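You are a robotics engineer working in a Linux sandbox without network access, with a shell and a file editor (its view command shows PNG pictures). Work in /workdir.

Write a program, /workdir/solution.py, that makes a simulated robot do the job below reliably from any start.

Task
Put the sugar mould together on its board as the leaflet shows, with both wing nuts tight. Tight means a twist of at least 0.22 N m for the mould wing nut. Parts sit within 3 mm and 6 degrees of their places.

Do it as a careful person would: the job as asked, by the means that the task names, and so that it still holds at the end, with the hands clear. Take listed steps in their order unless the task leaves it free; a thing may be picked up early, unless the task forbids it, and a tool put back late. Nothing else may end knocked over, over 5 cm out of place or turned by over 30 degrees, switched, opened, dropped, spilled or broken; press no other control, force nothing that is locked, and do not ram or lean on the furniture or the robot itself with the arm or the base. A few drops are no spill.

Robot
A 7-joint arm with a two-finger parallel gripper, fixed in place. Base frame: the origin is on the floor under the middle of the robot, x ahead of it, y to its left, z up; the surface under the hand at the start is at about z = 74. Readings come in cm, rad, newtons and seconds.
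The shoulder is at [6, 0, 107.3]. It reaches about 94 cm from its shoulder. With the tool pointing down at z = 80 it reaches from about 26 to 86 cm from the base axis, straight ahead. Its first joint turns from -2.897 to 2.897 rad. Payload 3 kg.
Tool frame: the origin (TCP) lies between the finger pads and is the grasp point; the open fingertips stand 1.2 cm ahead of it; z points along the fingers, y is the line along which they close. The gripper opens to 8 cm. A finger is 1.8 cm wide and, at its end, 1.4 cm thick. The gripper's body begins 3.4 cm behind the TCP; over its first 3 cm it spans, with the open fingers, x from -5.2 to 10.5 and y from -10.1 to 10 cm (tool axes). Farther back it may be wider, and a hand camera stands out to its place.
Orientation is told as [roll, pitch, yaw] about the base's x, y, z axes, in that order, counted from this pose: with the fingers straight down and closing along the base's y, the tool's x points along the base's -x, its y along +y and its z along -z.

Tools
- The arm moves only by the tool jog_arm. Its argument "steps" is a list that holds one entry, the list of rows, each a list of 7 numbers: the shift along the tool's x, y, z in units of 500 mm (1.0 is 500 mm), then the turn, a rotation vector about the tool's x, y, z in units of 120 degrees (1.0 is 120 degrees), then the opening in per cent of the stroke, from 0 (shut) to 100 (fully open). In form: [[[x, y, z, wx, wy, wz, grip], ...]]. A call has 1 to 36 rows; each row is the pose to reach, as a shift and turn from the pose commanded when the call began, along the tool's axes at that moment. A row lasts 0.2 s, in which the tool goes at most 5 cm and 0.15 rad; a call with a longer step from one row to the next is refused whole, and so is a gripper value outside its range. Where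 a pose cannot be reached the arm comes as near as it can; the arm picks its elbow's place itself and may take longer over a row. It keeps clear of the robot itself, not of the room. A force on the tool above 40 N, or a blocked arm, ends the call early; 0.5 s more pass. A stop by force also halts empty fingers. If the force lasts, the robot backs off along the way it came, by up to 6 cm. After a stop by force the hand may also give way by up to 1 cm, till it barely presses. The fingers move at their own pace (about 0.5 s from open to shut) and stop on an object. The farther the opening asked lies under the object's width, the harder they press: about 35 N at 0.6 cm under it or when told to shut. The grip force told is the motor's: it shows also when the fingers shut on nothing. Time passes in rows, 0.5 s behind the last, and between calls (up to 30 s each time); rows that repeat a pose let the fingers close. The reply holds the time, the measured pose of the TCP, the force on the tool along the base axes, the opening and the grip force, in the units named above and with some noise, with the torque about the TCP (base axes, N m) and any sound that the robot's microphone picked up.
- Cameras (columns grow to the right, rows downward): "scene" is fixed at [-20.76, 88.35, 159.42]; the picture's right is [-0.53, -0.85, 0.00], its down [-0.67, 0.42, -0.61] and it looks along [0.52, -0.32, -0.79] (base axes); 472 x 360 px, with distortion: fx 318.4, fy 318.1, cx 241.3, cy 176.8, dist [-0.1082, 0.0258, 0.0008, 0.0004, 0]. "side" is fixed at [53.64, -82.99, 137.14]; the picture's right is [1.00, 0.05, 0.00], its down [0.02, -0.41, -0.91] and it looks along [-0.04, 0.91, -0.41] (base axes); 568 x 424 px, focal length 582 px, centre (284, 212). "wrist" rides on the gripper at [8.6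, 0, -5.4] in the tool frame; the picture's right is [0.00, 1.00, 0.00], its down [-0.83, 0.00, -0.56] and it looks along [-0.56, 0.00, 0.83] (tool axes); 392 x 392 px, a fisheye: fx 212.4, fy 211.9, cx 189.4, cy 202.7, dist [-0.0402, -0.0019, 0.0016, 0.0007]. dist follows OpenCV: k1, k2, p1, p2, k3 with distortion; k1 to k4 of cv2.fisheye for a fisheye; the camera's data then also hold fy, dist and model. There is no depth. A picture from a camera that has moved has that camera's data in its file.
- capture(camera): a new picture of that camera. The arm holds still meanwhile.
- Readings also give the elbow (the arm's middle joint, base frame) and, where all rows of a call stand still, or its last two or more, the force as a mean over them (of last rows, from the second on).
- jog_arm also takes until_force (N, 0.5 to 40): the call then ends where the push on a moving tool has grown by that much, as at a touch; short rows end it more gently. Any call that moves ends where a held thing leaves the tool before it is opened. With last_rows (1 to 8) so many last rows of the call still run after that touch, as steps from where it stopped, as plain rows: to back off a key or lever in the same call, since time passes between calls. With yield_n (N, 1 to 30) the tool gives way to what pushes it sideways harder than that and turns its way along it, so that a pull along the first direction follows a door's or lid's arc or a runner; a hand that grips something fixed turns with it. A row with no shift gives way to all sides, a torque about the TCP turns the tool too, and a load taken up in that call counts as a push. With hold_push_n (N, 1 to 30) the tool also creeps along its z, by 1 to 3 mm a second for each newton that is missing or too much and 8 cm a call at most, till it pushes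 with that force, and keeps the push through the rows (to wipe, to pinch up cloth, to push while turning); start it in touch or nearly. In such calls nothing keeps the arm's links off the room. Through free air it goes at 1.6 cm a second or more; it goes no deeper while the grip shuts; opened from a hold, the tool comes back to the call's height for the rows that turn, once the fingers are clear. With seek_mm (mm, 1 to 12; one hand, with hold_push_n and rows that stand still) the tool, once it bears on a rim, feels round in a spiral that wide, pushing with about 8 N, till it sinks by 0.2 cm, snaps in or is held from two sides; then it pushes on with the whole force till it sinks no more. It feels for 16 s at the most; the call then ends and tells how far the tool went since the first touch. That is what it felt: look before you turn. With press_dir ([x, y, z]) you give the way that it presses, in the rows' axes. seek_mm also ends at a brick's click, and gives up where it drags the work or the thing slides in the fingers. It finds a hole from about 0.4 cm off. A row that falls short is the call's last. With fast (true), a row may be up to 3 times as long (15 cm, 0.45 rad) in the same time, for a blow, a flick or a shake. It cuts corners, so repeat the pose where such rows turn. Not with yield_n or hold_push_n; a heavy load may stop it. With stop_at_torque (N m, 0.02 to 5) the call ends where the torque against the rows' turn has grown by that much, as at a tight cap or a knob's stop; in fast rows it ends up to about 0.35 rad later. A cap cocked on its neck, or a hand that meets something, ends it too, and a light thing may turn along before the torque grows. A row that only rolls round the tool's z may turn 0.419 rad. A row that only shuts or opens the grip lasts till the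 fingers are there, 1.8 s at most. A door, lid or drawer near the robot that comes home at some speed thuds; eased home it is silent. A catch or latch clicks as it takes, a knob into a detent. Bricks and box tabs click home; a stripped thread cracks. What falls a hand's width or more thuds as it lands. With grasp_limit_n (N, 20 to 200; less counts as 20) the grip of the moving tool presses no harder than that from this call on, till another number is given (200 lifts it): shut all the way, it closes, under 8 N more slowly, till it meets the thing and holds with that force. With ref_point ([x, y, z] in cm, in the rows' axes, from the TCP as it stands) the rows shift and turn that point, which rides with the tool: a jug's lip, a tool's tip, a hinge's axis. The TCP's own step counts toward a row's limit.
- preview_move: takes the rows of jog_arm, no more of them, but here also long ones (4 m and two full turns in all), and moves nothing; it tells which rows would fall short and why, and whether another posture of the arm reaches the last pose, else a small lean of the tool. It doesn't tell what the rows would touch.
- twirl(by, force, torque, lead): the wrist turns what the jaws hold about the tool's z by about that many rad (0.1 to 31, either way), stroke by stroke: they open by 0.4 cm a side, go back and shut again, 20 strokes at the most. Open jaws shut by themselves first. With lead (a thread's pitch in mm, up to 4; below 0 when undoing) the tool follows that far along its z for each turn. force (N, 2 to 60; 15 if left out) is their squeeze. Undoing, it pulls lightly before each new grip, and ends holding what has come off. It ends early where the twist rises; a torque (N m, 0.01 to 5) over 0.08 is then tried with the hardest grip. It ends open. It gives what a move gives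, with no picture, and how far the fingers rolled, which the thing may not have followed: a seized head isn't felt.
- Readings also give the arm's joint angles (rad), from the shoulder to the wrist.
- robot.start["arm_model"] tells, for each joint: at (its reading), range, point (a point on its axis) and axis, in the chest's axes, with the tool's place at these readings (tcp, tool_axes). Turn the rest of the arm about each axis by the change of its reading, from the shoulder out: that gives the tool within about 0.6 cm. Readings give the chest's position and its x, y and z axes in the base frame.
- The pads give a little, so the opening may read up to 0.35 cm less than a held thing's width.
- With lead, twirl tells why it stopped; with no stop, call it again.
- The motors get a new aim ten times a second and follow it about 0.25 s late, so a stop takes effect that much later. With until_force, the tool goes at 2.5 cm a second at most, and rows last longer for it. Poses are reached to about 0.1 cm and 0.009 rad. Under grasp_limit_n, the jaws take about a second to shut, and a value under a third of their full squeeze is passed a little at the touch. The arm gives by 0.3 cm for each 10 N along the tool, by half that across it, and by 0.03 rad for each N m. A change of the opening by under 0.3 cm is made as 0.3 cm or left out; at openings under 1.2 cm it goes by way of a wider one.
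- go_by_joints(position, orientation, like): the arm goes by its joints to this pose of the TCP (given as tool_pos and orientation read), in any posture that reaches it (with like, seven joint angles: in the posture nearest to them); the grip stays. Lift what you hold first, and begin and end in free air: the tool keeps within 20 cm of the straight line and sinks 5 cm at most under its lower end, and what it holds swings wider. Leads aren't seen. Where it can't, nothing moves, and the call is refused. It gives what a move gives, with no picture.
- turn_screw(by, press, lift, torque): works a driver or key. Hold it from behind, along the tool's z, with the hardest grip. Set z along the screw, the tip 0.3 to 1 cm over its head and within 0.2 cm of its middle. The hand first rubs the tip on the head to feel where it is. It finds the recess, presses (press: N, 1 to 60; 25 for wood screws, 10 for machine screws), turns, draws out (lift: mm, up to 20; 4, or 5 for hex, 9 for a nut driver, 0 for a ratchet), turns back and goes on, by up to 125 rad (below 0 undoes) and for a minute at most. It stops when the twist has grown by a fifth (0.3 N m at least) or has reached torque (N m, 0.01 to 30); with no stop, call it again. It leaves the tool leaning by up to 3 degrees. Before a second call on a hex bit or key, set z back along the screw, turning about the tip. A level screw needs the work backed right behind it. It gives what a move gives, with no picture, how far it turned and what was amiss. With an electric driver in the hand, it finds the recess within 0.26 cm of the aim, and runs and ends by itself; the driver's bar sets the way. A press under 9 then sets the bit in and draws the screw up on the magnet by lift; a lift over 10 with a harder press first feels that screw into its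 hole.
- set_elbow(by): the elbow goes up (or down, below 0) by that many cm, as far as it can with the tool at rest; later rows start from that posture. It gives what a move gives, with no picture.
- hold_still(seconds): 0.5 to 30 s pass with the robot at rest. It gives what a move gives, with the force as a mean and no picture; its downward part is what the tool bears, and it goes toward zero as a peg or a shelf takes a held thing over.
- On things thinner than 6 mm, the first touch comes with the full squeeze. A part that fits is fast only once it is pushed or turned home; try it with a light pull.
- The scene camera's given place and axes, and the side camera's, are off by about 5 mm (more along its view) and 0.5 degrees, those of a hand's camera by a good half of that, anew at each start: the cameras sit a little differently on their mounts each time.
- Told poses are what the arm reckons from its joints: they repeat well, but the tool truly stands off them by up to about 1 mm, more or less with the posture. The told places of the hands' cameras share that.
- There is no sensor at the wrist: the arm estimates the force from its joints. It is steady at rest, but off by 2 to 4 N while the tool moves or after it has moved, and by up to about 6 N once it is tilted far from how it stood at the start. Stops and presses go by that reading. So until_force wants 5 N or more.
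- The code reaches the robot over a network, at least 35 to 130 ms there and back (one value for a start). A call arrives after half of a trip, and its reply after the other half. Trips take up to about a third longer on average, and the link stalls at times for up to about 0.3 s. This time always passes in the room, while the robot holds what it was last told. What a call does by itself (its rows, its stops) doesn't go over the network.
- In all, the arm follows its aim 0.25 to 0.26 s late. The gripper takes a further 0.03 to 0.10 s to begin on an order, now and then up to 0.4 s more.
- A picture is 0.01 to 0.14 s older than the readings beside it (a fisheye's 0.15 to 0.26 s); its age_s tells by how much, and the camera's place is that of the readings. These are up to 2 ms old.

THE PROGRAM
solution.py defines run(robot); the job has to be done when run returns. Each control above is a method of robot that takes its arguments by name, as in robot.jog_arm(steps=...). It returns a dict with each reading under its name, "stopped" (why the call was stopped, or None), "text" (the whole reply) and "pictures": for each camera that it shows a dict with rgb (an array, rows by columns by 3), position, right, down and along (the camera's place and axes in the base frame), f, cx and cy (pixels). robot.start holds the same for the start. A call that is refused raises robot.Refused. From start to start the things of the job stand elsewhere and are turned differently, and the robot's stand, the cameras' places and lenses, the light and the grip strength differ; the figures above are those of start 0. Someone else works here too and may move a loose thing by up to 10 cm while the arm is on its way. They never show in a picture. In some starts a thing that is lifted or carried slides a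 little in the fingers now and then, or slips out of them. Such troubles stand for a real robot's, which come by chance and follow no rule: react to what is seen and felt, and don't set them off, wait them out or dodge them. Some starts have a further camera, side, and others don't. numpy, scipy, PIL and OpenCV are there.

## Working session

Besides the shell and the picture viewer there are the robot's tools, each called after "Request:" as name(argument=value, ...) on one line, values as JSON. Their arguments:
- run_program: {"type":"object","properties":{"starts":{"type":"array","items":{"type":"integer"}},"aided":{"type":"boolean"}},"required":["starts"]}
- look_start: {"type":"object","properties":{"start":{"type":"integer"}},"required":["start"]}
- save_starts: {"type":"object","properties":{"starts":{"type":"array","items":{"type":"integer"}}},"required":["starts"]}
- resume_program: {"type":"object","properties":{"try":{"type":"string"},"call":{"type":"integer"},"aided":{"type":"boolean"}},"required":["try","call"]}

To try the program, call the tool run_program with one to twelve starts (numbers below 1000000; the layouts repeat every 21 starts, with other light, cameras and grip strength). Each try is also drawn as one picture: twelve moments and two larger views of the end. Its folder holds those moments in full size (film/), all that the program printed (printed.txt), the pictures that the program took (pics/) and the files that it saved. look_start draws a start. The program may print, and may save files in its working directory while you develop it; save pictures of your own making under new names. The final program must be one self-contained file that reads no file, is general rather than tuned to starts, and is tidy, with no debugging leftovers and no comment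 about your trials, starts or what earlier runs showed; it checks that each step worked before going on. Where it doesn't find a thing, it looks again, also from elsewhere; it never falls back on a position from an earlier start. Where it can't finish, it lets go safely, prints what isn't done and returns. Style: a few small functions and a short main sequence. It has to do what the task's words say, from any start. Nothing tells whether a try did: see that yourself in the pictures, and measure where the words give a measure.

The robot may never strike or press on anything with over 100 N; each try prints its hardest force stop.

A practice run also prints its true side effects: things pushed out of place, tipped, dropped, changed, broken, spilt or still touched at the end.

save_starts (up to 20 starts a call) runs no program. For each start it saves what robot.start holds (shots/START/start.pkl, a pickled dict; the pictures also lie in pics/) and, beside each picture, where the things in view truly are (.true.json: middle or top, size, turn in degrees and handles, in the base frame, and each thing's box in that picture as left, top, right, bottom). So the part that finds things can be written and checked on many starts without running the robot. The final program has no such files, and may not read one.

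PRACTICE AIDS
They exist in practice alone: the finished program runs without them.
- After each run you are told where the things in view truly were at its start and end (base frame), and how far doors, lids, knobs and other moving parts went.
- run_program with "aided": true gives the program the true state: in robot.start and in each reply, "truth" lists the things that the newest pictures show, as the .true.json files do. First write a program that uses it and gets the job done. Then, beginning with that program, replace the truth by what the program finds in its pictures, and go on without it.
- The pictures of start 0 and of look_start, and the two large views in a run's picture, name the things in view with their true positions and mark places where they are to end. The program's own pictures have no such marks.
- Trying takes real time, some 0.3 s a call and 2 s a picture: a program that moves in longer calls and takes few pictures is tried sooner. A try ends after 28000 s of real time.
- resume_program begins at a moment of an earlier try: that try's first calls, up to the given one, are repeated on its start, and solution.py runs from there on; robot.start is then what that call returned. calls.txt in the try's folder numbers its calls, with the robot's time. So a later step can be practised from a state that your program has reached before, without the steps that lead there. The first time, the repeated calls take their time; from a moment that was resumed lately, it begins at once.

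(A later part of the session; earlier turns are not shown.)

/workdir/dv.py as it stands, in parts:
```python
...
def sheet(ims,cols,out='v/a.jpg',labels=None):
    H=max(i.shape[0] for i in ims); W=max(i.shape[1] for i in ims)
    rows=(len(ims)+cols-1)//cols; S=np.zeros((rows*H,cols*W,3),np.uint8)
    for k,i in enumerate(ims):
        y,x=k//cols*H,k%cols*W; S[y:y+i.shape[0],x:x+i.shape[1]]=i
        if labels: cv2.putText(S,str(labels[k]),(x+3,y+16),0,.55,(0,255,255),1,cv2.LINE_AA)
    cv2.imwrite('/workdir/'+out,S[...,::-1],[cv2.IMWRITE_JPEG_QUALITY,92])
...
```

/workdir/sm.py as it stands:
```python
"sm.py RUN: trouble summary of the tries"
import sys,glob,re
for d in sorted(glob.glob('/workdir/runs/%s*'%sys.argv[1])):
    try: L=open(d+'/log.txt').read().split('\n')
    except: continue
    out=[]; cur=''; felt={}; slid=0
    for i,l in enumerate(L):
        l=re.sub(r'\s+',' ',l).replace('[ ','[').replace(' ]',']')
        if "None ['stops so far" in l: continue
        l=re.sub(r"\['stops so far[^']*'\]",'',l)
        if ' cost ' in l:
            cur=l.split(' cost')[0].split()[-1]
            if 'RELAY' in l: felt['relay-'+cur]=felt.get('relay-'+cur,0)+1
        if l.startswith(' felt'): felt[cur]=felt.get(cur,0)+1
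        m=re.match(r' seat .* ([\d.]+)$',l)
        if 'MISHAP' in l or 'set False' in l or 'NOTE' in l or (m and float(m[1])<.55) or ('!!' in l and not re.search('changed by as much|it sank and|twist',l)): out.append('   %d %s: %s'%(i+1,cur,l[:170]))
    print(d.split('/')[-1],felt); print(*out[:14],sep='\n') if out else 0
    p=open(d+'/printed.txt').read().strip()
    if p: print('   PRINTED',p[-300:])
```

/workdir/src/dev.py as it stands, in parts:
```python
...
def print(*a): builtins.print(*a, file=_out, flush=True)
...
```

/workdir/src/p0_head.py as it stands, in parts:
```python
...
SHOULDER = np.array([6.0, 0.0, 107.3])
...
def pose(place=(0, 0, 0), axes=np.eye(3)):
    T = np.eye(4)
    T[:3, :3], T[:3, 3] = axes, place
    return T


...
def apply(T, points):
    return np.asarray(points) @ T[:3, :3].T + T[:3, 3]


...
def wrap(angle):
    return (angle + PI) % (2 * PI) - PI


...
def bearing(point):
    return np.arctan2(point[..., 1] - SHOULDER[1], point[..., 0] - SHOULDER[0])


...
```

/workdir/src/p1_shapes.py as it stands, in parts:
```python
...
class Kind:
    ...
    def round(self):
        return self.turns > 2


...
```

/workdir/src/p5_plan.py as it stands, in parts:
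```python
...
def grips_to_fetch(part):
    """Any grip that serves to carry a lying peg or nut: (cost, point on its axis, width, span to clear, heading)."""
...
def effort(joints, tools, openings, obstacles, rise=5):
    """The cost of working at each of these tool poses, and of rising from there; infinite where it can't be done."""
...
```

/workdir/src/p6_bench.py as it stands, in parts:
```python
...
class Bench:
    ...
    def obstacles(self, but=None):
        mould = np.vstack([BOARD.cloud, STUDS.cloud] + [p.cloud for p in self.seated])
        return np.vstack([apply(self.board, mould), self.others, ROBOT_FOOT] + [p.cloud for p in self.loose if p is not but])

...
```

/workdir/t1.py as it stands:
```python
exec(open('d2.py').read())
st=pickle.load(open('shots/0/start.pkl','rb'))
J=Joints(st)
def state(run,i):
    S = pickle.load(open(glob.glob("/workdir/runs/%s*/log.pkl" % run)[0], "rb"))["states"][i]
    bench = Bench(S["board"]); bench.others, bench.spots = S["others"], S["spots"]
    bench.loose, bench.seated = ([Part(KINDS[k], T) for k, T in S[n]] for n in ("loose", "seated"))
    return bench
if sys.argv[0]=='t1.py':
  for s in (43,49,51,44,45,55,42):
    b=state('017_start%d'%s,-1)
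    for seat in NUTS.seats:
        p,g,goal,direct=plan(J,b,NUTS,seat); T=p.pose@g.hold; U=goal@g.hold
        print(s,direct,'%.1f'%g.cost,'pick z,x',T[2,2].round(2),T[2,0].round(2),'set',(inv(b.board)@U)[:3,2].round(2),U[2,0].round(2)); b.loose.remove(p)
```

Request:
run_program(starts=[63,64,65,66,67,68,70,71,72,74])

```text
start 63: the program ran to its end; ended at 449 s after 305 calls; force stops 2, the hardest at 42 N; side effects: none; picture: runs/033_start63/film.png
truly, at the start (base frame, cm): side rail middle [20.7, 67.2, 75.6], turned 42.0 degrees; end block middle [69.8, 49.8, 75.4], turned 30.0 degrees; long comb middle [5.1, 80.8, 75.4], turned -140.0 degrees; red clamp bar middle [21.5, 60.5, 75.0], turned -46.0 degrees; side rail middle [18.0, 71.8, 75.6], turned 45.0 degrees; end block middle [71.8, 7.6, 75.4], turned -29.0 degrees; long comb middle [15.4, 76.3, 75.8], turned 43.0 degrees; red clamp bar middle [29.0, 40.5, 75.0], turned 44.0 degrees; cross slat middle [53.5, 26.0, 75.8], turned -45.0 degrees; cross slat middle [56.4, 23.1, 75.8], turned -45.0 degrees; cross slat middle [59.2, 20.3, 75.8], turned -45.0 degrees; cross slat middle [62.0, 17.5, 75.8], turned -45.0 degrees; cross slat middle [64.8, 14.6, 75.8], turned -45.0 degrees; yellow locking peg middle [52.4, 31.5, 74.7], turned -159.0 degrees; yellow locking peg middle [62.5, 43.0, 74.7], turned 118.0 degrees; yellow locking peg middle [81.5, 34.1, 74.7], turned 105.0 degrees
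truly, at the end (base frame, cm): side rail middle [44.1, 54.4, 77.5], turned 135.0 degrees; end block middle [69.8, 49.8, 75.4], turned 30.0 degrees; long comb middle [5.1, 80.8, 75.4], turned -140.0 degrees; red clamp bar middle [21.5, 60.5, 75.0], turned -46.0 degrees; side rail middle [47.7, 57.6, 77.6], turned 135.0 degrees; end block middle [71.8, 7.6, 75.4], turned -29.0 degrees; long comb middle [15.4, 76.3, 75.8], turned 43.0 degrees; red clamp bar middle [29.0, 40.5, 75.0], turned 44.0 degrees; cross slat middle [53.5, 26.0, 75.8], turned -45.0 degrees; cross slat middle [56.4, 23.1, 75.8], turned -45.0 degrees; cross slat middle [59.2, 20.3, 75.8], turned -45.0 degrees; cross slat middle [62.0, 17.5, 75.8], turned -45.0 degrees; cross slat middle [64.8, 14.6, 75.8], turned -45.0 degrees; yellow locking peg middle [52.4, 31.5, 74.7], turned -159.0 degrees; yellow locking peg middle [62.5, 43.0, 74.7], turned 118.0 degrees; yellow locking peg middle [81.5, 34.1, 74.7], turned 105.0 degrees
NOT DONE no side rail was found

start 64: the program ran to its end; ended at 1280 s after 745 calls; force stops 0; side effects: none; picture: runs/033_start64/film.png
truly, at the start (base frame, cm): side rail middle [10.9, 64.5, 75.6], turned 47.0 degrees; end block middle [74.3, 51.3, 75.4], turned -120.0 degrees; long comb middle [0.1, 76.3, 75.8], turned 30.0 degrees; red clamp bar middle [11.5, 45.3, 75.0], turned 39.0 degrees; side rail middle [8.1, 68.8, 75.6], turned 44.0 degrees; end block middle [55.5, 33.9, 75.4], turned -45.0 degrees; long comb middle [2.1, 72.8, 75.8], turned 30.0 degrees; red clamp bar middle [26.5, 28.6, 75.0], turned -143.0 degrees; cross slat middle [42.9, 22.4, 75.8], turned -45.0 degrees; cross slat middle [66.5, 7.3, 75.4], turned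 164.0 degrees; cross slat middle [48.6, 16.8, 75.8], turned -45.0 degrees; cross slat middle [51.4, 13.9, 75.8], turned -45.0 degrees; cross slat middle [43.2, 29.2, 75.4], turned -34.0 degrees; yellow locking peg middle [43.7, 6.7, 74.7], turned 48.0 degrees; yellow locking peg middle [63.6, 48.5, 74.7], turned 133.0 degrees; yellow locking peg middle [77.7, 16.2, 74.7], turned -14.0 degrees
truly, at the end (base frame, cm): side rail middle [37.0, 54.0, 77.6], turned 135.0 degrees; end block middle [40.9, 38.9, 77.8], turned 135.0 degrees; long comb middle [33.1, 50.0, 77.8], turned -45.0 degrees; red clamp bar middle [22.0, 57.9, 79.4], turned 135.0 degrees; side rail middle [25.8, 42.8, 77.6], turned -45.0 degrees; end block middle [21.9, 57.8, 77.8], turned -45.0 degrees; long comb middle [29.7, 46.6, 77.8], turned -45.0 degrees; red clamp bar middle [40.9, 38.8, 79.4], turned -45.0 degrees; cross slat middle [34.3, 45.3, 77.8], turned -45.0 degrees; cross slat middle [25.5, 54.3, 77.8], turned -45.0 degrees; cross slat middle [31.4, 48.3, 77.8], turned 135.0 degrees; cross slat middle [28.4, 51.3, 77.8], turned 135.0 degrees; cross slat middle [37.3, 42.4, 77.8], turned -45.0 degrees; yellow locking peg middle [32.6, 58.4, 77.9], turned -75.0 degrees; yellow locking peg middle [21.3, 47.3, 77.9], turned 88.0 degrees; yellow locking peg middle [41.5, 49.5, 77.9], turned 74.0 degrees

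start 65: the program ran to its end; ended at 613 s after 360 calls; force stops 0; side effects: none; picture: runs/033_start65/film.png
truly, at the start (base frame, cm): side rail middle [56.9, 33.8, 75.6], turned -3.0 degrees; end block middle [53.8, -8.6, 75.4], turned -91.0 degrees; long comb middle [48.6, 52.1, 75.8], turned 3.0 degrees; red clamp bar middle [35.7, 25.3, 75.0], turned -12.0 degrees; side rail middle [47.2, 41.6, 75.6], turned -6.0 degrees; end block middle [63.5, -16.8, 75.4], turned -89.0 degrees; long comb middle [46.6, 64.1, 75.4], turned -2.0 degrees; red clamp bar middle [37.6, -0.4, 75.0], turned -1.0 degrees; cross slat middle [41.3, -14.8, 75.8], turned -85.0 degrees; cross slat middle [30.7, -8.2, 75.4], turned -176.0 degrees; cross slat middle [42.0, -22.8, 75.8], turned -85.0 degrees; cross slat middle [42.3, -26.8, 75.8], turned -85.0 degrees; cross slat middle [82.5, -31.7, 75.4], turned -159.0 degrees; yellow locking peg middle [68.2, -0.7, 74.7], turned -174.0 degrees; yellow locking peg middle [42.0, -42.8, 74.7], turned 80.0 degrees; yellow locking peg middle [33.2, -34.8, 74.7], turned 14.0 degrees
truly, at the end (base frame, cm): side rail middle [59.4, 11.9, 77.6], turned 90.0 degrees; end block middle [53.8, -8.6, 75.4], turned -91.0 degrees; long comb middle [48.6, 52.1, 75.8], turned 3.0 degrees; red clamp bar middle [35.7, 25.3, 75.0], turned -12.0 degrees; side rail middle [43.6, 12.0, 77.6], turned -90.0 degrees; end block middle [63.5, -16.8, 75.4], turned -89.0 degrees; long comb middle [46.6, 64.1, 75.4], turned -2.0 degrees; red clamp bar middle [37.6, -0.4, 75.0], turned -1.0 degrees; cross slat middle [41.3, -14.8, 75.8], turned -85.0 degrees; cross slat middle [30.7, -8.2, 75.4], turned -176.0 degrees; cross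 slat middle [42.0, -22.8, 75.8], turned -85.0 degrees; cross slat middle [42.3, -26.8, 75.8], turned -85.0 degrees; cross slat middle [82.5, -31.7, 75.4], turned -159.0 degrees; yellow locking peg middle [68.2, -0.7, 74.7], turned -174.0 degrees; yellow locking peg middle [59.4, 5.7, 77.9], turned -131.0 degrees; yellow locking peg middle [59.4, 18.2, 77.9], turned -122.0 degrees
NOT DONE no way was found to take the locking peg

start 66: the program ran to its end; ended at 1527 s after 926 calls; force stops 0; side effects: none; picture: runs/033_start66/film.png
truly, at the start (base frame, cm): side rail middle [22.3, 63.7, 75.6], turned -137.0 degrees; end block middle [62.4, 35.6, 75.4], turned -39.0 degrees; long comb middle [5.0, 76.6, 75.8], turned 63.0 degrees; red clamp bar middle [15.1, 41.8, 75.0], turned 46.0 degrees; side rail middle [16.0, 69.7, 75.6], turned 47.0 degrees; end block middle [77.5, 34.5, 75.4], turned -137.0 degrees; long comb middle [8.6, 74.8, 75.8], turned 63.0 degrees; red clamp bar middle [29.0, 24.4, 75.0], turned 46.0 degrees; cross slat middle [65.5, -3.4, 75.4], turned -129.0 degrees; cross slat middle [49.3, 16.1, 75.8], turned -45.0 degrees; cross slat middle [61.6, 27.4, 75.4], turned -43.0 degrees; cross slat middle [54.9, 10.4, 75.8], turned -45.0 degrees; cross slat middle [68.5, 8.2, 75.4], turned -137.0 degrees; yellow locking peg middle [72.5, 14.0, 74.7], turned 134.0 degrees; yellow locking peg middle [70.3, 28.4, 74.7], turned -155.0 degrees; yellow locking peg middle [50.0, 26.3, 74.7], turned -88.0 degrees
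truly, at the end (base frame, cm): side rail middle [29.4, 39.3, 77.6], turned -45.0 degrees; end block middle [25.5, 54.4, 77.8], turned -45.0 degrees; long comb middle [36.7, 46.6, 77.8], turned 135.0 degrees; red clamp bar middle [25.6, 54.4, 79.4], turned 135.0 degrees; side rail middle [40.5, 50.5, 77.6], turned 135.0 degrees; end block middle [44.5, 35.4, 77.8], turned 135.0 degrees; long comb middle [33.3, 43.2, 77.8], turned 135.0 degrees; red clamp bar middle [44.5, 35.3, 79.4], turned 135.0 degrees; cross slat middle [35.0, 44.9, 77.8], turned 135.0 degrees; cross slat middle [40.9, 39.0, 77.8], turned -45.0 degrees; cross slat middle [29.1, 50.9, 77.8], turned 135.0 degrees; cross slat middle [38.0, 41.9, 77.8], turned -45.0 degrees; cross slat middle [32.1, 47.9, 77.8], turned 135.0 degrees; yellow locking peg middle [36.1, 55.0, 77.9], turned -75.0 degrees; yellow locking peg middle [44.9, 46.0, 77.9], turned -90.0 degrees; yellow locking peg middle [24.9, 43.8, 77.9], turned 89.0 degrees

start 67: the program ran to its end; ended at 1843 s after 1083 calls; force stops 0; side effects: none; picture: runs/033_start67/film.png
truly, at the start (base frame, cm): side rail middle [15.4, 66.8, 75.6], turned 45.0 degrees; end block middle [52.4, 38.3, 75.4], turned -42.0 degrees; long comb middle [3.4, 77.8, 75.8], turned 52.0 degrees; red clamp bar middle [11.6, 43.3, 75.0], turned 41.0 degrees; side rail middle [12.2, 70.4, 75.6], turned 42.0 degrees; end block middle [80.0, 23.2, 75.4], turned -32.0 degrees; long comb middle [-5.6, 81.5, 75.4], turned -153.0 degrees; red clamp bar middle [28.7, 27.3, 75.0], turned 47.0 degrees; cross slat middle [42.8, 20.8, 75.8], turned -50.0 degrees; cross slat middle [59.5, 31.1, 75.4], turned -40.0 degrees; cross slat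 middle [47.9, 14.6, 75.8], turned -50.0 degrees; cross slat middle [50.4, 11.6, 75.8], turned -50.0 degrees; cross slat middle [62.1, 2.9, 75.4], turned 87.0 degrees; yellow locking peg middle [51.1, 30.0, 74.7], turned -63.0 degrees; yellow locking peg middle [48.4, 57.4, 74.7], turned 137.0 degrees; yellow locking peg middle [40.9, 26.9, 74.7], turned -128.0 degrees
truly, at the end (base frame, cm): side rail middle [25.8, 42.8, 77.6], turned -45.0 degrees; end block middle [40.9, 38.9, 77.8], turned 135.0 degrees; long comb middle [29.8, 46.7, 77.8], turned -45.0 degrees; red clamp bar middle [21.9, 57.9, 79.4], turned -45.0 degrees; side rail middle [37.0, 54.1, 77.6], turned 135.0 degrees; end block middle [21.9, 57.9, 77.8], turned -45.0 degrees; long comb middle [33.1, 50.1, 77.8], turned -45.0 degrees; red clamp bar middle [41.0, 38.9, 79.4], turned 135.0 degrees; cross slat middle [37.4, 42.5, 77.8], turned -44.0 degrees; cross slat middle [25.5, 54.4, 77.8], turned 135.0 degrees; cross slat middle [34.4, 45.4, 77.8], turned -45.0 degrees; cross slat middle [31.4, 48.4, 77.8], turned 135.0 degrees; cross slat middle [28.5, 51.4, 77.8], turned -45.0 degrees; yellow locking peg middle [32.5, 58.5, 77.9], turned 134.0 degrees; yellow locking peg middle [30.3, 38.3, 77.9], turned -177.0 degrees; yellow locking peg middle [41.5, 49.6, 77.9], turned 74.0 degrees
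NOT DONE no wing nut was found

start 68: the program ran to its end; ended at 1261 s after 852 calls; force stops 0; side effects: none; picture: runs/033_start68/film.png
truly, at the start (base frame, cm): side rail middle [11.8, 57.2, 75.6], turned 44.0 degrees; end block middle [72.0, 26.9, 75.4], turned 133.0 degrees; long comb middle [2.3, 77.2, 75.4], turned 51.0 degrees; red clamp bar middle [12.2, 38.6, 75.0], turned 36.0 degrees; side rail middle [6.5, 59.4, 75.6], turned 46.0 degrees; end block middle [63.1, 32.4, 75.4], turned -137.0 degrees; long comb middle [9.4, 69.7, 75.8], turned 43.0 degrees; red clamp bar middle [25.8, 20.2, 75.0], turned 49.0 degrees; cross slat middle [73.8, 12.4, 75.4], turned -16.0 degrees; cross slat middle [66.1, 0.2, 75.4], turned -130.0 degrees; cross slat middle [47.4, 9.6, 75.8], turned -53.0 degrees; cross slat middle [49.9, 6.5, 75.8], turned -53.0 degrees; cross slat middle [52.3, 3.3, 75.8], turned -53.0 degrees; yellow locking peg middle [57.3, 41.2, 74.7], turned 156.0 degrees; yellow locking peg middle [70.2, 34.1, 74.7], turned 85.0 degrees; yellow locking peg middle [81.5, 27.6, 74.7], turned -37.0 degrees
truly, at the end (base frame, cm): side rail middle [25.9, 35.7, 77.6], turned -45.0 degrees; end block middle [41.0, 31.8, 77.8], turned 135.0 degrees; long comb middle [29.8, 39.5, 77.8], turned -45.0 degrees; red clamp bar middle [14.9, 40.4, 75.3], turned -143.0 degrees; side rail middle [37.1, 46.9, 77.6], turned 135.0 degrees; end block middle [22.0, 50.7, 77.8], turned -45.0 degrees; long comb middle [33.3, 43.0, 77.8], turned -45.0 degrees; red clamp bar middle [22.1, 50.8, 79.4], turned 135.0 degrees; cross slat middle [28.5, 44.2, 77.8], turned -45.0 degrees; cross slat middle [25.6, 47.2, 77.8], turned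 -45.0 degrees; cross slat middle [37.5, 35.4, 77.8], turned -45.0 degrees; cross slat middle [34.5, 38.3, 77.8], turned -45.0 degrees; cross slat middle [31.5, 41.3, 77.8], turned -45.0 degrees; yellow locking peg middle [41.6, 42.5, 77.9], turned -91.0 degrees; yellow locking peg middle [30.3, 31.3, 77.9], turned -7.0 degrees; yellow locking peg middle [32.7, 51.5, 77.9], turned -93.0 degrees
NOT DONE no clamp bar was found

start 70: the program ran to its end; ended at 1393 s after 796 calls; force stops 0; side effects: none; picture: runs/033_start70/film.png
truly, at the start (base frame, cm): side rail middle [52.4, 48.0, 75.6], turned -5.0 degrees; end block middle [70.5, -0.4, 75.4], turned -7.0 degrees; long comb middle [57.4, 66.1, 75.4], turned -177.0 degrees; red clamp bar middle [34.9, 32.9, 75.0], turned -14.0 degrees; side rail middle [55.0, 71.2, 75.6], turned -3.0 degrees; end block middle [69.6, -24.4, 75.4], turned 116.0 degrees; long comb middle [51.4, 55.4, 75.4], turned -178.0 degrees; red clamp bar middle [34.2, 11.3, 75.0], turned -4.0 degrees; cross slat middle [41.0, -3.3, 75.8], turned -92.0 degrees; cross slat middle [40.8, -7.3, 75.8], turned -92.0 degrees; cross slat middle [47.4, 1.8, 75.4], turned 84.0 degrees; cross slat middle [47.1, -30.2, 75.4], turned -176.0 degrees; cross slat middle [40.5, -19.3, 75.8], turned -92.0 degrees; yellow locking peg middle [56.8, -25.7, 74.7], turned 59.0 degrees; yellow locking peg middle [63.0, -10.7, 74.7], turned 92.0 degrees; yellow locking peg middle [74.0, -15.6, 74.7], turned 47.0 degrees
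truly, at the end (base frame, cm): side rail middle [59.5, 21.9, 77.6], turned 90.0 degrees; end block middle [51.7, 35.3, 77.8], turned -90.0 degrees; long comb middle [54.1, 21.8, 77.8], turned 90.0 degrees; red clamp bar middle [51.6, 35.3, 79.4], turned -90.0 degrees; side rail middle [43.7, 21.9, 77.6], turned -90.0 degrees; end block middle [51.6, 8.4, 77.8], turned 90.0 degrees; long comb middle [49.2, 21.8, 77.8], turned 90.0 degrees; red clamp bar middle [51.5, 8.5, 79.4], turned 90.0 degrees; cross slat middle [51.6, 17.6, 77.8], turned -90.0 degrees; cross slat middle [51.6, 21.8, 77.8], turned -90.0 degrees; cross slat middle [51.6, 13.4, 77.8], turned 90.0 degrees; cross slat middle [51.7, 30.2, 77.8], turned -90.0 degrees; cross slat middle [51.7, 26.0, 77.8], turned -90.0 degrees; yellow locking peg middle [59.4, 15.6, 77.9], turned -150.0 degrees; yellow locking peg middle [59.5, 28.2, 77.9], turned -120.0 degrees; yellow locking peg middle [43.7, 28.2, 77.9], turned -60.0 degrees

start 71: the program ran to its end; ended at 1408 s after 873 calls; force stops 0; side effects: none; picture: runs/033_start71/film.png
truly, at the start (base frame, cm): side rail middle [7.9, 61.6, 75.6], turned 44.0 degrees; end block middle [49.7, 30.9, 75.4], turned 87.0 degrees; long comb middle [-2.8, 70.2, 75.8], turned 48.0 degrees; red clamp bar middle [7.0, 40.8, 75.0], turned 48.0 degrees; side rail middle [4.4, 64.6, 75.6], turned 45.0 degrees; end block middle [68.7, 30.0, 75.4], turned 154.0 degrees; long comb middle [0.0, 81.9, 75.4], turned 52.0 degrees; red clamp bar middle [24.9, 24.4, 75.0], turned 39.0 degrees; cross slat middle [39.4, 18.9, 75.8], turned -45.0 degrees; cross slat middle [42.2, 16.1, 75.8], turned -45.0 degrees; cross slat middle [39.3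, 4.1, 75.4], turned 45.0 degrees; cross slat middle [62.2, 0.2, 75.4], turned -22.0 degrees; cross slat middle [50.7, 7.6, 75.8], turned -45.0 degrees; yellow locking peg middle [58.8, 8.2, 74.7], turned -140.0 degrees; yellow locking peg middle [50.8, 48.6, 74.7], turned 109.0 degrees; yellow locking peg middle [70.5, 17.5, 74.7], turned 90.0 degrees
truly, at the end (base frame, cm): side rail middle [22.4, 39.4, 77.6], turned -45.0 degrees; end block middle [37.4, 35.5, 77.8], turned 135.0 degrees; long comb middle [26.2, 43.3, 77.8], turned 135.0 degrees; red clamp bar middle [18.7, 54.5, 79.4], turned 135.0 degrees; side rail middle [33.6, 50.5, 77.6], turned 135.0 degrees; end block middle [18.6, 54.5, 77.8], turned -45.0 degrees; long comb middle [29.7, 46.7, 77.8], turned -45.0 degrees; red clamp bar middle [37.5, 35.3, 79.4], turned 137.0 degrees; cross slat middle [31.0, 42.0, 77.8], turned -45.0 degrees; cross slat middle [28.0, 45.0, 77.8], turned 135.0 degrees; cross slat middle [33.9, 39.0, 77.8], turned 135.0 degrees; cross slat middle [22.1, 50.9, 77.8], turned 135.0 degrees; cross slat middle [25.1, 47.9, 77.8], turned 135.0 degrees; yellow locking peg middle [18.0, 43.9, 77.9], turned -105.0 degrees; yellow locking peg middle [26.8, 34.9, 77.9], turned -16.0 degrees; yellow locking peg middle [38.0, 46.1, 77.9], turned -111.0 degrees

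start 72: the program ran to its end; ended at 1592 s after 975 calls; force stops 0; side effects: none; picture: runs/033_start72/film.png
truly, at the start (base frame, cm): side rail middle [16.1, 54.7, 75.6], turned 41.0 degrees; end block middle [56.4, 27.3, 75.4], turned -58.0 degrees; long comb middle [4.0, 63.4, 75.8], turned 44.0 degrees; red clamp bar middle [15.7, 32.9, 75.0], turned 40.0 degrees; side rail middle [12.2, 58.7, 75.6], turned 43.0 degrees; end block middle [71.0, 28.6, 75.4], turned 135.0 degrees; long comb middle [5.3, 75.7, 75.4], turned 30.0 degrees; red clamp bar middle [32.6, 19.0, 75.0], turned 45.0 degrees; cross slat middle [47.9, -4.6, 75.4], turned -131.0 degrees; cross slat middle [81.8, 8.9, 75.4], turned -144.0 degrees; cross slat middle [51.9, 8.1, 75.8], turned -46.0 degrees; cross slat middle [54.7, 5.2, 75.8], turned -46.0 degrees; cross slat middle [58.1, -7.6, 75.4], turned -129.0 degrees; yellow locking peg middle [71.9, 1.2, 74.7], turned 22.0 degrees; yellow locking peg middle [70.4, 40.7, 74.7], turned -52.0 degrees; yellow locking peg middle [65.3, -2.6, 74.7], turned -108.0 degrees
truly, at the end (base frame, cm): side rail middle [29.3, 32.0, 77.6], turned -44.0 degrees; end block middle [44.6, 28.4, 77.8], turned 135.0 degrees; long comb middle [33.2, 35.9, 77.8], turned -44.0 degrees; red clamp bar middle [25.3, 47.1, 79.4], turned -44.0 degrees; side rail middle [40.5, 43.4, 77.6], turned 136.0 degrees; end block middle [25.3, 47.0, 77.8], turned -45.0 degrees; long comb middle [36.7, 39.4, 77.8], turned -44.0 degrees; red clamp bar middle [44.4, 28.3, 79.4], turned -45.0 degrees; cross slat middle [41.0, 31.8, 77.8], turned -45.0 degrees; cross slat middle [31.9, 40.6, 77.8], turned 136.0 degrees; cross slat middle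 [37.9, 34.8, 77.8], turned -45.0 degrees; cross slat middle [34.9, 37.7, 77.8], turned -45.0 degrees; cross slat middle [28.9, 43.5, 77.8], turned -45.0 degrees; yellow locking peg middle [36.0, 47.8, 77.9], turned -119.0 degrees; yellow locking peg middle [33.8, 27.6, 77.9], turned 151.0 degrees; yellow locking peg middle [44.9, 39.0, 77.9], turned 106.0 degrees
NOT DONE no way was found to take the wing nut

start 74: the program ran to its end; ended at 594 s after 378 calls; force stops 0; side effects: none; picture: runs/033_start74/film.png
truly, at the start (base frame, cm): side rail middle [10.3, 56.3, 75.6], turned -132.0 degrees; end block middle [53.8, 46.8, 75.4], turned -53.0 degrees; long comb middle [-3.9, 67.4, 75.8], turned 63.0 degrees; red clamp bar middle [11.3, 35.6, 75.0], turned 49.0 degrees; side rail middle [6.9, 60.8, 75.6], turned 42.0 degrees; end block middle [55.0, 28.4, 75.4], turned -26.0 degrees; long comb middle [-0.3, 65.5, 75.8], turned 63.0 degrees; red clamp bar middle [29.5, 21.5, 75.0], turned 49.0 degrees; cross slat middle [33.5, 9.1, 75.4], turned 48.0 degrees; cross slat middle [58.0, 3.2, 75.4], turned 137.0 degrees; cross slat middle [48.6, 9.7, 75.8], turned -45.0 degrees; cross slat middle [64.5, 38.6, 75.4], turned 85.0 degrees; cross slat middle [61.2, -5.0, 75.4], turned 116.0 degrees; yellow locking peg middle [79.5, 30.2, 74.7], turned -88.0 degrees; yellow locking peg middle [74.7, 7.7, 74.7], turned -48.0 degrees; yellow locking peg middle [80.4, 14.4, 74.7], turned 86.0 degrees
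truly, at the end (base frame, cm): side rail middle [25.9, 35.8, 77.6], turned -45.0 degrees; end block middle [53.8, 46.8, 75.4], turned -53.0 degrees; long comb middle [-3.9, 67.4, 75.8], turned 63.0 degrees; red clamp bar middle [11.3, 35.6, 75.0], turned 49.0 degrees; side rail middle [37.0, 47.0, 77.6], turned 135.0 degrees; end block middle [55.0, 28.4, 75.4], turned -26.0 degrees; long comb middle [-0.3, 65.5, 75.8], turned 63.0 degrees; red clamp bar middle [29.5, 21.5, 75.0], turned 49.0 degrees; cross slat middle [33.5, 9.1, 75.4], turned 48.0 degrees; cross slat middle [58.0, 3.2, 75.4], turned 137.0 degrees; cross slat middle [48.6, 9.7, 75.8], turned -45.0 degrees; cross slat middle [64.5, 38.6, 75.4], turned 85.0 degrees; cross slat middle [61.2, -5.0, 75.4], turned 116.0 degrees; yellow locking peg middle [32.6, 51.4, 77.9], turned -117.0 degrees; yellow locking peg middle [41.5, 42.6, 77.9], turned 75.0 degrees; yellow locking peg middle [21.5, 40.3, 77.9], turned 119.0 degrees
NOT DONE no way was found to take the locking peg
```

```bash
cd /workdir && python sm.py 033 | cut -c1-190 | head -100
```

```text
033_start63 {'rail': 2}
   5 rail:  !! t=123.1 stopped in row 5: the held thing left the tool; the commanded pose is [] [0.0, -0.2, 0.6] 0.0
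   6 rail: MISHAP the arm was stopped on its way 123.1 [47.75 57.53 80.41] 0.0 call 85
   19 rail:  !! t=209.1 stopped in row 2: the force on the tool passed its limit at 42 N (the [] [0.4, -0.8, -2.3] 2.18
   20 rail:  !! t=212.9 stopped in row 2: the force on the tool passed its limit at 42 N (the [] [2.3, 2.4, 4.2] 2.18
   40 rail: MISHAP no side rail was found 249.2 [47.68 57.65 84.1] 2.99 call 165
   45 rail: MISHAP the side rail is no longer where it was 320.4 [23.62 37.1 82.49] 3.69 call 214
   52 rail: MISHAP the side rail is no longer where it was 388.6 [59.61 1.15 82.58] 3.67 call 261
   61 rail: MISHAP no side rail was found 432.6 [7.79 74.86 97.57] 7.98 call 304
   PRINTED NOT DONE no side rail was found
033_start64 {'relay-peg': 1, 'slat': 1}
   297 nut:  !! t=1033.2 stopped in row 28: the torque grew by the amount asked; the commanded [] [-0.4, -1.6, 0.6] 2.28
   359 nut:  !! t=1270.6 stopped in row 8: the torque grew by the amount asked; the commanded p [] [0.5, 1.4, 0.3] 2.2
033_start65 {}
   73 peg: MISHAP no way was found to take the locking peg 344.5 [43.42 18.34 85.65] 0.0 call 230
   74 peg: MISHAP no way was found to take the locking peg 424.6 [48.34 58.02 97.57] 8.0 call 273
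   75 peg: MISHAP no way was found to take the locking peg 504.0 [48.35 58.07 97.56] 8.0 call 316
   76 peg: MISHAP no way was found to take the locking peg 582.6 [48.29 58.09 97.59] 8.0 call 359
   PRINTED NOT DONE no way was found to take the locking peg
033_start66 {'peg': 1, 'relay-peg': 1, 'comb': 1, 'relay-nut': 2}
   61 peg:  seat [0.02 -0.07 -0.01 0.27 0.14 0.] 0.53
   338 nut:  !! t=1184.5 stopped in row 13: the torque grew by the amount asked; the commanded [] [0.2, -0.3, 1.5] 2.3
   345 nut:  !! t=1198.0 stopped in row 8: the torque grew by the amount asked; the commanded p [] [-0.5, 1.5, 0.8] 2.16
   421 nut:  !! t=1504.2 stopped in row 9: the torque grew by the amount asked; the commanded p [] [-2.2, -0.1, 1.8] 2.3
   428 nut:  !! t=1517.5 stopped in row 8: the torque grew by the amount asked; the commanded p [] [-2.1, 2.8, 1.6] 1.87
033_start67 {'rail': 1, 'relay-peg': 2, 'slat': 1, 'comb': 1, 'relay-nut': 4}
   358 nut: MISHAP the wing nut does not come down tight 1253.6 [21.93 57.99 88.13] 5.45 call 759
   415 nut:  !! t=1535.9 stopped in row 9: the torque grew by the amount asked; the commanded p [] [-1.9, 1.4, -0.3] 1.91
   454 nut: MISHAP the wing nut is no longer where it was 1645.5 [45.55 39.05 86.63] 5.6 call 952
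   455 nut: MISHAP no wing nut was found 1695.0 [-2.25 73.66 97.71] 7.99 call 996
   456 nut: MISHAP no wing nut was found 1758.3 [-2.22 73.65 97.66] 7.99 call 1039
   457 nut: MISHAP no wing nut was found 1824.0 [-2.23 73.55 97.73] 7.99 call 1082
   PRINTED NOT DONE no wing nut was found
033_start68 {'peg': 1, 'relay-peg': 2, 'block': 1, 'slat': 1, 'comb': 1}
   50 peg:  !! t=232.6 the held thing left the tool; the commanded pose is now the measured o ['heard: thud', 'stopped: the held thing left the tool; the commanded pose is now the m
   51 peg: MISHAP the arm was stopped on its way 232.6 [59.31 25.62 86.03] 0.0 call 154
   158 slat:  !! t=628.1 stopped in row 5: the held thing left the tool; the commanded pose is [] [-0.7, 1.6, 2.1] 0.0
   159 slat: MISHAP the cross slat did not come up 628.1 [73.7 12.54 81.1] 0.0 call 420
   208 slat:  !! t=807.9 stopped in row 4: the held thing left the tool; the commanded pose is [] [0.0, 1.2, 0.5] 0.0
   209 slat: MISHAP the cross slat did not come up 807.9 [47.32 9.74 80.36] 0.0 call 542
   254 bar:  !! t=984.8 stopped in row 3: the held thing left the tool; the commanded pose is [] [-0.3, 1.1, -0.1] 0.0
   255 bar: MISHAP the arm was stopped on its way 984.8 [12.22 38.41 85.98] 0.0 call 654
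   270 bar: MISHAP no clamp bar was found 1081.0 [26.21 55.05 86.23] 3.37 call 721
   271 bar: MISHAP no clamp bar was found 1130.0 [-3.42 71.67 97.57] 7.96 call 765
   272 bar: MISHAP no clamp bar was found 1186.8 [-3.38 71.69 97.58] 7.96 call 808
   273 bar: MISHAP no clamp bar was found 1246.2 [-3.44 71.63 97.64] 7.96 call 851
   PRINTED NOT DONE no clamp bar was found
033_start70 {'peg': 1, 'comb': 1, 'bar': 1, 'relay-nut': 2}
   324 nut:  !! t=1089.8 stopped in row 22: the torque grew by the amount asked; the commanded [] [-1.7, -0.8, -0.5] 2.01
   400 nut:  !! t=1381.2 stopped in row 25: the torque grew by the amount asked; the commanded [] [-3.0, -0.9, -0.4] 1.95
033_start71 {'relay-peg': 1, 'slat': 2, 'relay-nut': 1}
   170 slat:  !! t=620.2 None ['the tool went since the first touch: [0.0, 0.02, -0.45]'] [2.0, -2.3, 11.0] 0.74
   332 nut:  !! t=1102.3 stopped in row 15: the torque grew by the amount asked; the commanded [] [0.5, -1.4, 1.8] 2.26
   339 nut:  !! t=1115.3 stopped in row 8: the torque grew by the amount asked; the commanded p [] [-1.0, -2.4, 1.5] 2.0
   416 nut:  !! t=1398.8 stopped in row 8: the torque grew by the amount asked; the commanded p [] [0.0, -2.3, 5.0] 2.04
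033_start72 {'rail': 2, 'relay-peg': 2, 'block': 1, 'slat': 1, 'comb': 1, 'relay-nut': 1}
   124 block:  !! t=518.1 None ['the tool went since the first touch: [-0.16, -0.22, -0.02]'] [-6.2, -2.5, 6.9] 2.38
   388 nut: MISHAP the wing nut does not come down tight 1321.3 [25.28 47.02 88.18] 5.4 call 821
   405 nut: MISHAP the wing nut is no longer where it was 1435.5 [48.01 32.13 87.21] 5.57 call 886
   406 nut: MISHAP no way was found to take the wing nut 1487.4 [0.25 68.1 97.73] 7.97 call 931
   407 nut: MISHAP no way was found to take the wing nut 1561.7 [0.22 68.07 97.7] 7.97 call 974
   PRINTED NOT DONE no way was found to take the wing nut
033_start74 {}
   73 peg: MISHAP no way was found to take the locking peg 340.9 [21.48 40.29 85.73] 0.0 call 248
   74 peg: MISHAP no way was found to take the locking peg 416.2 [-3.34 71.77 97.55] 8.02 call 291
   75 peg: MISHAP no way was found to take the locking peg 489.9 [-3.25 71.84 97.62] 8.02 call 334
   76 peg: MISHAP no way was found to take the locking peg 563.8 [-3.33 71.79 97.61] 8.02 call 377
   PRINTED NOT DONE no way was found to take the locking peg
```

```bash
cd /workdir && cat > t5.py <<'E'
exec(open('t1.py').read())
def plot(b,marks=(),out=None,k=5):
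    im=np.full((70*k,140*k,3),40,np.uint8); Bi=inv(b.board)
    def dots(P,c):
        for x,y,z in apply(Bi,P): 
            u,v=int((x+70)*k),int((42-y)*k)
            if 0<=u<140*k and 0<=v<70*k: im[v:v+2,u:u+2]=c
    dots(b.spots,(0,80,0)); dots(b.obstacles(),(170,170,170))
    for p in b.loose: dots(p.cloud,(255,255,0) if p.kind.round else (255,120,60))
    for r in (30,80): dots(np.array([(6+r*np.cos(a),r*np.sin(a),74) for a in np.arange(0,6.3,.02)]),(80,80,255))
    for P in marks: dots(P,(0,255,255))
    return im
def where(b,p): return '%s uv %s r %.0f yaw-rel %.0f'%(p.kind.name,apply(inv(b.board),p.pose[:3,3]).round(1),norm(p.pose[:2,3]-SHOULDER[:2]),np.degrees(wrap(np.arctan2(*(-p.pose[1::-1,2] if p.kind.turns>2 else p.pose[1::-1,0]))-bearing(p.pose[:3,3]))))
if sys.argv[0]=='t5.py':
  ims=[]
  for r in sys.argv[1:]:
    r,i=r.split(':'); b=state(r,int(i)); ims.append(plot(b)); print(r,*[where(b,p) for p in b.loose if p.kind.round],sep='\n  ')
  sheet(ims,2,labels=sys.argv[1:])
E
python t5.py 033_start65:-1 033_start74:-1; sed -n 50,73p runs/033_start74/log.txt | cut -c1-150
```

```text
033_start65
  locking peg uv [11.4 16.5  0.9] r 62 yaw-rel -87
  wing nut uv [35.  12.9  0.8] r 63 yaw-rel 159
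  wing nut uv [ 4.3 16.8  0.8] r 63 yaw-rel -63
033_start74
  wing nut uv [21.3 -9.4  0.8] r 39 yaw-rel -165
  wing nut uv [38.3 14.9  0.8] r 68 yaw-rel -9
  locking peg uv [34.5  0.6  0.9] r 53 yaw-rel -137
    #37 check_hold PEG 0.61 [-0.   -0.   -0.01] [0 0 0]
    #37 check_hold PEG 0.61 [-0.  0. -0.] [0 0 0]
    #37 locate_mould MOULD 0.67 [-0.07 -0.06  0.01] [0 0 1]
    down -0.10 [-0.01 -0.02 -0.1   2.97  2.85 -2.69]
    #38 locate_mould MOULD 0.78 [-0.06  0.05  0.02] [-1  0  1]
    #38 inspect PEG 0.64 [-0.02 -0.02  0.01] [0 0 0]
    seat [-0.02 -0.02  0.01  0.31 -0.09  0.  ] 0.64
locking peg cost 1.4 t 278.6 direct w 1.8 3.3 [0.   0.36 0.81] [-0.   -0.99 -0.15] call 203
    #39 <genexpr> PEG 0.76 [ 0.03  0.01 -0.04] [-7 -3  0]
    #40 take PEG 0.74 [-0.05  0.03 -0.1 ] [-15   3   0]
    #41 check_hold PEG 0.45 [-0.06 -0.12  0.04] [1 0 0]
    #41 check_hold PEG 0.23 [ 0.01 -0.    0.  ] [0 0 0]
    #41 locate_mould MOULD 0.73 [-0.05 -0.07 -0.03] [0 0 0]
    #42 check_hold PEG 0.77 [ 0.05 -0.14 -0.01] [-45  -6   0]
    #42 check_hold PEG 0.42 [-0. -0.  0.] [0 0 0]
    #42 locate_mould MOULD 0.72 [-0.07 -0.   -0.05] [1 1 2]
    #43 check_hold PEG 0.72 [ 0.   -0.01 -0.02] [ 2 -1  0]
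    #43 check_hold PEG 0.70 [ 0.01 -0.   -0.  ] [0 0 0]
    #43 locate_mould MOULD 0.74 [-0.07 -0.07 -0.  ] [0 0 1]
    down -0.15 [-0.05 -0.06 -0.15  4.7   1.99 -3.65]
    #44 locate_mould MOULD 0.73 [-0.07  0.04 -0.03] [0 0 1]
    #44 inspect PEG 0.67 [-0.05 -0.04  0.  ] [1 0 0]
    seat [-0.05 -0.04  0.    0.8  -0.21 -0.  ] 0.67
MISHAP no way was found to take the locking peg 340.9 [21.48 40.29 85.73] 0.0 call 248
```

View /workdir/v/a.jpg

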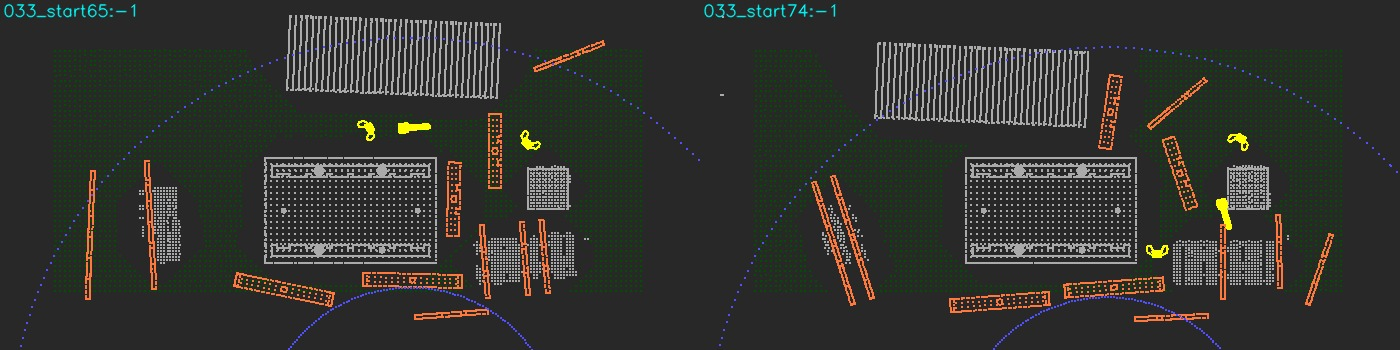

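```bash
cd /workdir && cat > t6.py <<'E'
exec(open('t5.py').read())
for r in sys.argv[1:]:
    r,i=r.split(':'); b=state(r,int(i))
    for p in b.loose:
        if not p.kind.round: continue
        G=list(grips_to_fetch(p)); ob=b.obstacles(p)
        e=effort(J,np.array([p.pose@g.come for g in G]),[g.opening for g in G],ob)+[g.cost for g in G]
        print(r,where(b,p),{w:round(min(x for x,g in zip(e,G) if g.width==w),1) for w in {g.width for g in G}},{w:round(min(g.cost for g in G if g.width==w),1) for w in {g.width for g in G}})
E
python t6.py 033_start65:-1 033_start74:-1; for s in 67 72; do echo; grep -n "cost\|nut \|MISHAP\|tight\|down \|felt\|!!" runs/033_start$s/log.txt | sed -n '/wing nut cost/,$p' | cut -c1-130 | awk '{printf "%s | ", $0} END {print ""}' | sed 's/  */ /g' | cut -c1-2600; done
```

```text
033_start65 locking peg uv [11.4 16.5  0.9] r 62 yaw-rel -87 {0.9: np.float64(inf), 1.8: np.float64(inf), 6.0: np.float64(102.4)} {0.9: np.float64(1.0), 1.8: np.float64(0.3), 6.0: np.float64(101.8)}
033_start65 wing nut uv [35.  12.9  0.8] r 63 yaw-rel 159 {1.45: np.float64(1.9), 4.1: np.float64(0.9)} {1.45: np.float64(1.3), 4.1: np.float64(0.3)}
033_start65 wing nut uv [ 4.3 16.8  0.8] r 63 yaw-rel -63 {1.45: np.float64(3.3), 4.1: np.float64(2.9)} {1.45: np.float64(1.3), 4.1: np.float64(0.3)}
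033_start74 wing nut uv [21.3 -9.4  0.8] r 39 yaw-rel -165 {1.45: np.float64(2.3), 4.1: np.float64(inf)} {1.45: np.float64(1.3), 4.1: np.float64(0.3)}
033_start74 wing nut uv [38.3 14.9  0.8] r 68 yaw-rel -9 {1.45: np.float64(1.9), 4.1: np.float64(0.9)} {1.45: np.float64(1.3), 4.1: np.float64(0.3)}
033_start74 locking peg uv [34.5  0.6  0.9] r 53 yaw-rel -137 {0.9: np.float64(inf), 1.8: np.float64(inf), 6.0: np.float64(102.9)} {0.9: np.float64(1.0), 1.8: np.float64(0.3), 6.0: np.float64(101.8)}

269:wing nut cost 0.5 t 878.4 direct w 4.1 5.6 [-0.01 0.89 1.7 ] [ 0.13 -0.84 -0.53] call 583 | 285: down 0.14 [ 0.04 0.03 0.14 -3.83 -7.45 2.8 ] | 288: nut 0.77 0.16 | 291: nut 0.73 0.33 | 294: nut 0.67 0.30 | 297: nut 0.68 0.35 | 300: nut 0.65 0.27 | 303: nut 0.63 0.33 | 306: nut 0.62 0.22 | 309: nut 0.62 0.30 | 312: nut 0.65 0.37 | 315: nut 0.63 0.31 | 318: nut 0.63 0.33 | 321: nut 0.60 0.31 | 324: nut 0.62 0.22 | 327: nut 0.65 0.33 | 330: nut 0.62 0.29 | 333: nut 0.63 0.32 | 336: nut 0.65 0.31 | 339: nut 0.68 0.25 | 342: nut 0.64 0.29 | 345: nut 0.60 0.30 | 348: nut 0.59 0.31 | 351: nut 0.56 0.28 | 354: nut 0.58 0.29 | 357: nut 0.53 0.35 | 358:MISHAP the wing nut does not come down tight 1253.6 [21.93 57.99 88.13] 5.45 call 759 | 359:wing nut cost 1.4 t 1298.8 direct w 4.1 5.6 [0.01 0.79 1.63] [ 0.04 -0.99 -0.14] call 802 | 375: down -0.02 [ 0.01 0.02 -0.02 4.8 -5.74 1.2 ] | 378: nut 0.73 0.46 | 381: nut 0.69 0.51 | 384: nut 0.63 0.50 | 387: nut 0.57 0.55 | 390: nut 0.51 0.51 | 393: nut 0.43 0.46 | 396: nut 0.38 0.48 | 399: nut 0.32 0.49 | 402: nut 0.26 0.48 | 405: nut 0.19 0.47 | 408: nut 0.10 0.43 | 411: nut 0.05 0.48 | 414: nut -0.01 0.40 | 415: !! t=1535.9 stopped in row 9: the torque grew by the amount asked; the commanded p [] [-1.9, 1.4, -0.3] 1.91 | 416: tight 0.20 [-0.18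, 0.23, 0.0] 2.20 -1.31 | 417: tight 18.50 [0.02, 0.15, 0.54] 2.27 -1.25 | 420: nut -0.00 0.64 | 421:wing nut cost 1.6 t 1544.8 RELAY w 1.45 4.2 [0. 0.69 0.7 ] [ 0.25 -0.97 0. ] call 919 | 427:wing nut cost 1.6 t 1566.3 RELAY w 1.45 4.2 [-0.51 0.67 0.7 ] [ 0.76 -0.65 0. ] call 923 | 433:wing nut cost 1.6 t 1577.7 RELAY w 1.45 4.2 [-0.31 0.86 0.7 ] [ 0.51 -0.86 0. ] call 927 | 439:wing nut cost 1.6 t 1598.6 RELAY w 1.45 4.2 [-0.62 0.78 0.7 ] [ 0.75 -0.66 -0. ] call 931 | 448:wing nut cost 0.3 t 1636.3 direct w 4.1 5.6 [0.04 0.39 1.5 ] [ 0.16 -0.76 -0.62] call 947 | 454:MISHAP the wing nut is no longer where it was 1645.5 [45.55 39.05 86.63] 5.6 call 952 | 455:MISHAP no wing nut was found 1695.0 [-2.25 73.66 97.71] 7.99 call 996 | 456:MISHAP no wing nut was found 1758.3 [-2.22 73.65 97.66] 7.99 call 1039 | 457:MISHAP no wing nut was found 1824.0 [-2.23 73.55 97.73] 7.99 call 1082 | 

298:wing nut cost 0.3 t 945.9 direct w 4.1 5.6 [-0.04 0.9 1.81] [ 0.16 -0.76 -0.62] call 643 | 314: !! t=982.3 stopped in row 8: the force on the tool changed by as much as was aske [] [0.4, 0.6, 0.6] 3.9 | 315: down 0.20 [-0.01 0.05 0.2 4.15 -0.56 0.64] | 318: nut 0.83 0.19 | 321: nut 0.78 0.30 | 324: nut 0.75 0.28 | 327: nut 0.65 0.29 | 330: nut 0.62 0.34 | 333: nut 0.59 0.31 | 336: nut 0.56 0.26 | 339: nut 0.57 0.31 | 342: nut 0.54 0.32 | 345: nut 0.54 0.29 | 348: nut 0.57 0.29 | 351: nut 0.60 0.33 | 354: nut 0.58 0.34 | 357: nut 0.58 0.33 | 360: nut 0.60 0.33 | 363: nut 0.57 0.33 | 366: nut 0.55 0.31 | 369: nut 0.54 0.33 | 372: nut 0.49 0.34 | 375: nut 0.53 0.33 | 378: nut 0.54 0.35 | 381: nut 0.53 0.29 | 384: nut 0.53 0.29 | 387: nut 0.53 0.37 | 388:MISHAP the wing nut does not come down tight 1321.3 [25.28 47.02 88.18] 5.4 call 821 | 389:wing nut cost 2.0 t 1367.7 RELAY w 1.45 4.2 [0.04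 0.86 0.7 ] [ 0.37 -0.93 0. ] call 864 | 398: !! t=1424.4 stopped in row 6: the force on the tool changed by as much as was aske [] [1.4, 0.4, 1.1] 1.47 | 399:wing nut cost 0.3 t 1428.3 direct w 4.1 5.6 [0.05 0.44 1.44] [ 0.16 -0.76 -0.62] call 882 | 405:MISHAP the wing nut is no longer where it was 1435.5 [48.01 32.13 87.21] 5.57 call 886 | 406:MISHAP no way was found to take the wing nut 1487.4 [ 0.25 68.1 97.73] 7.97 call 931 | 407:MISHAP no way was found to take the wing nut 1561.7 [ 0.22 68.07 97.7 ] 7.97 call 974 | 
```

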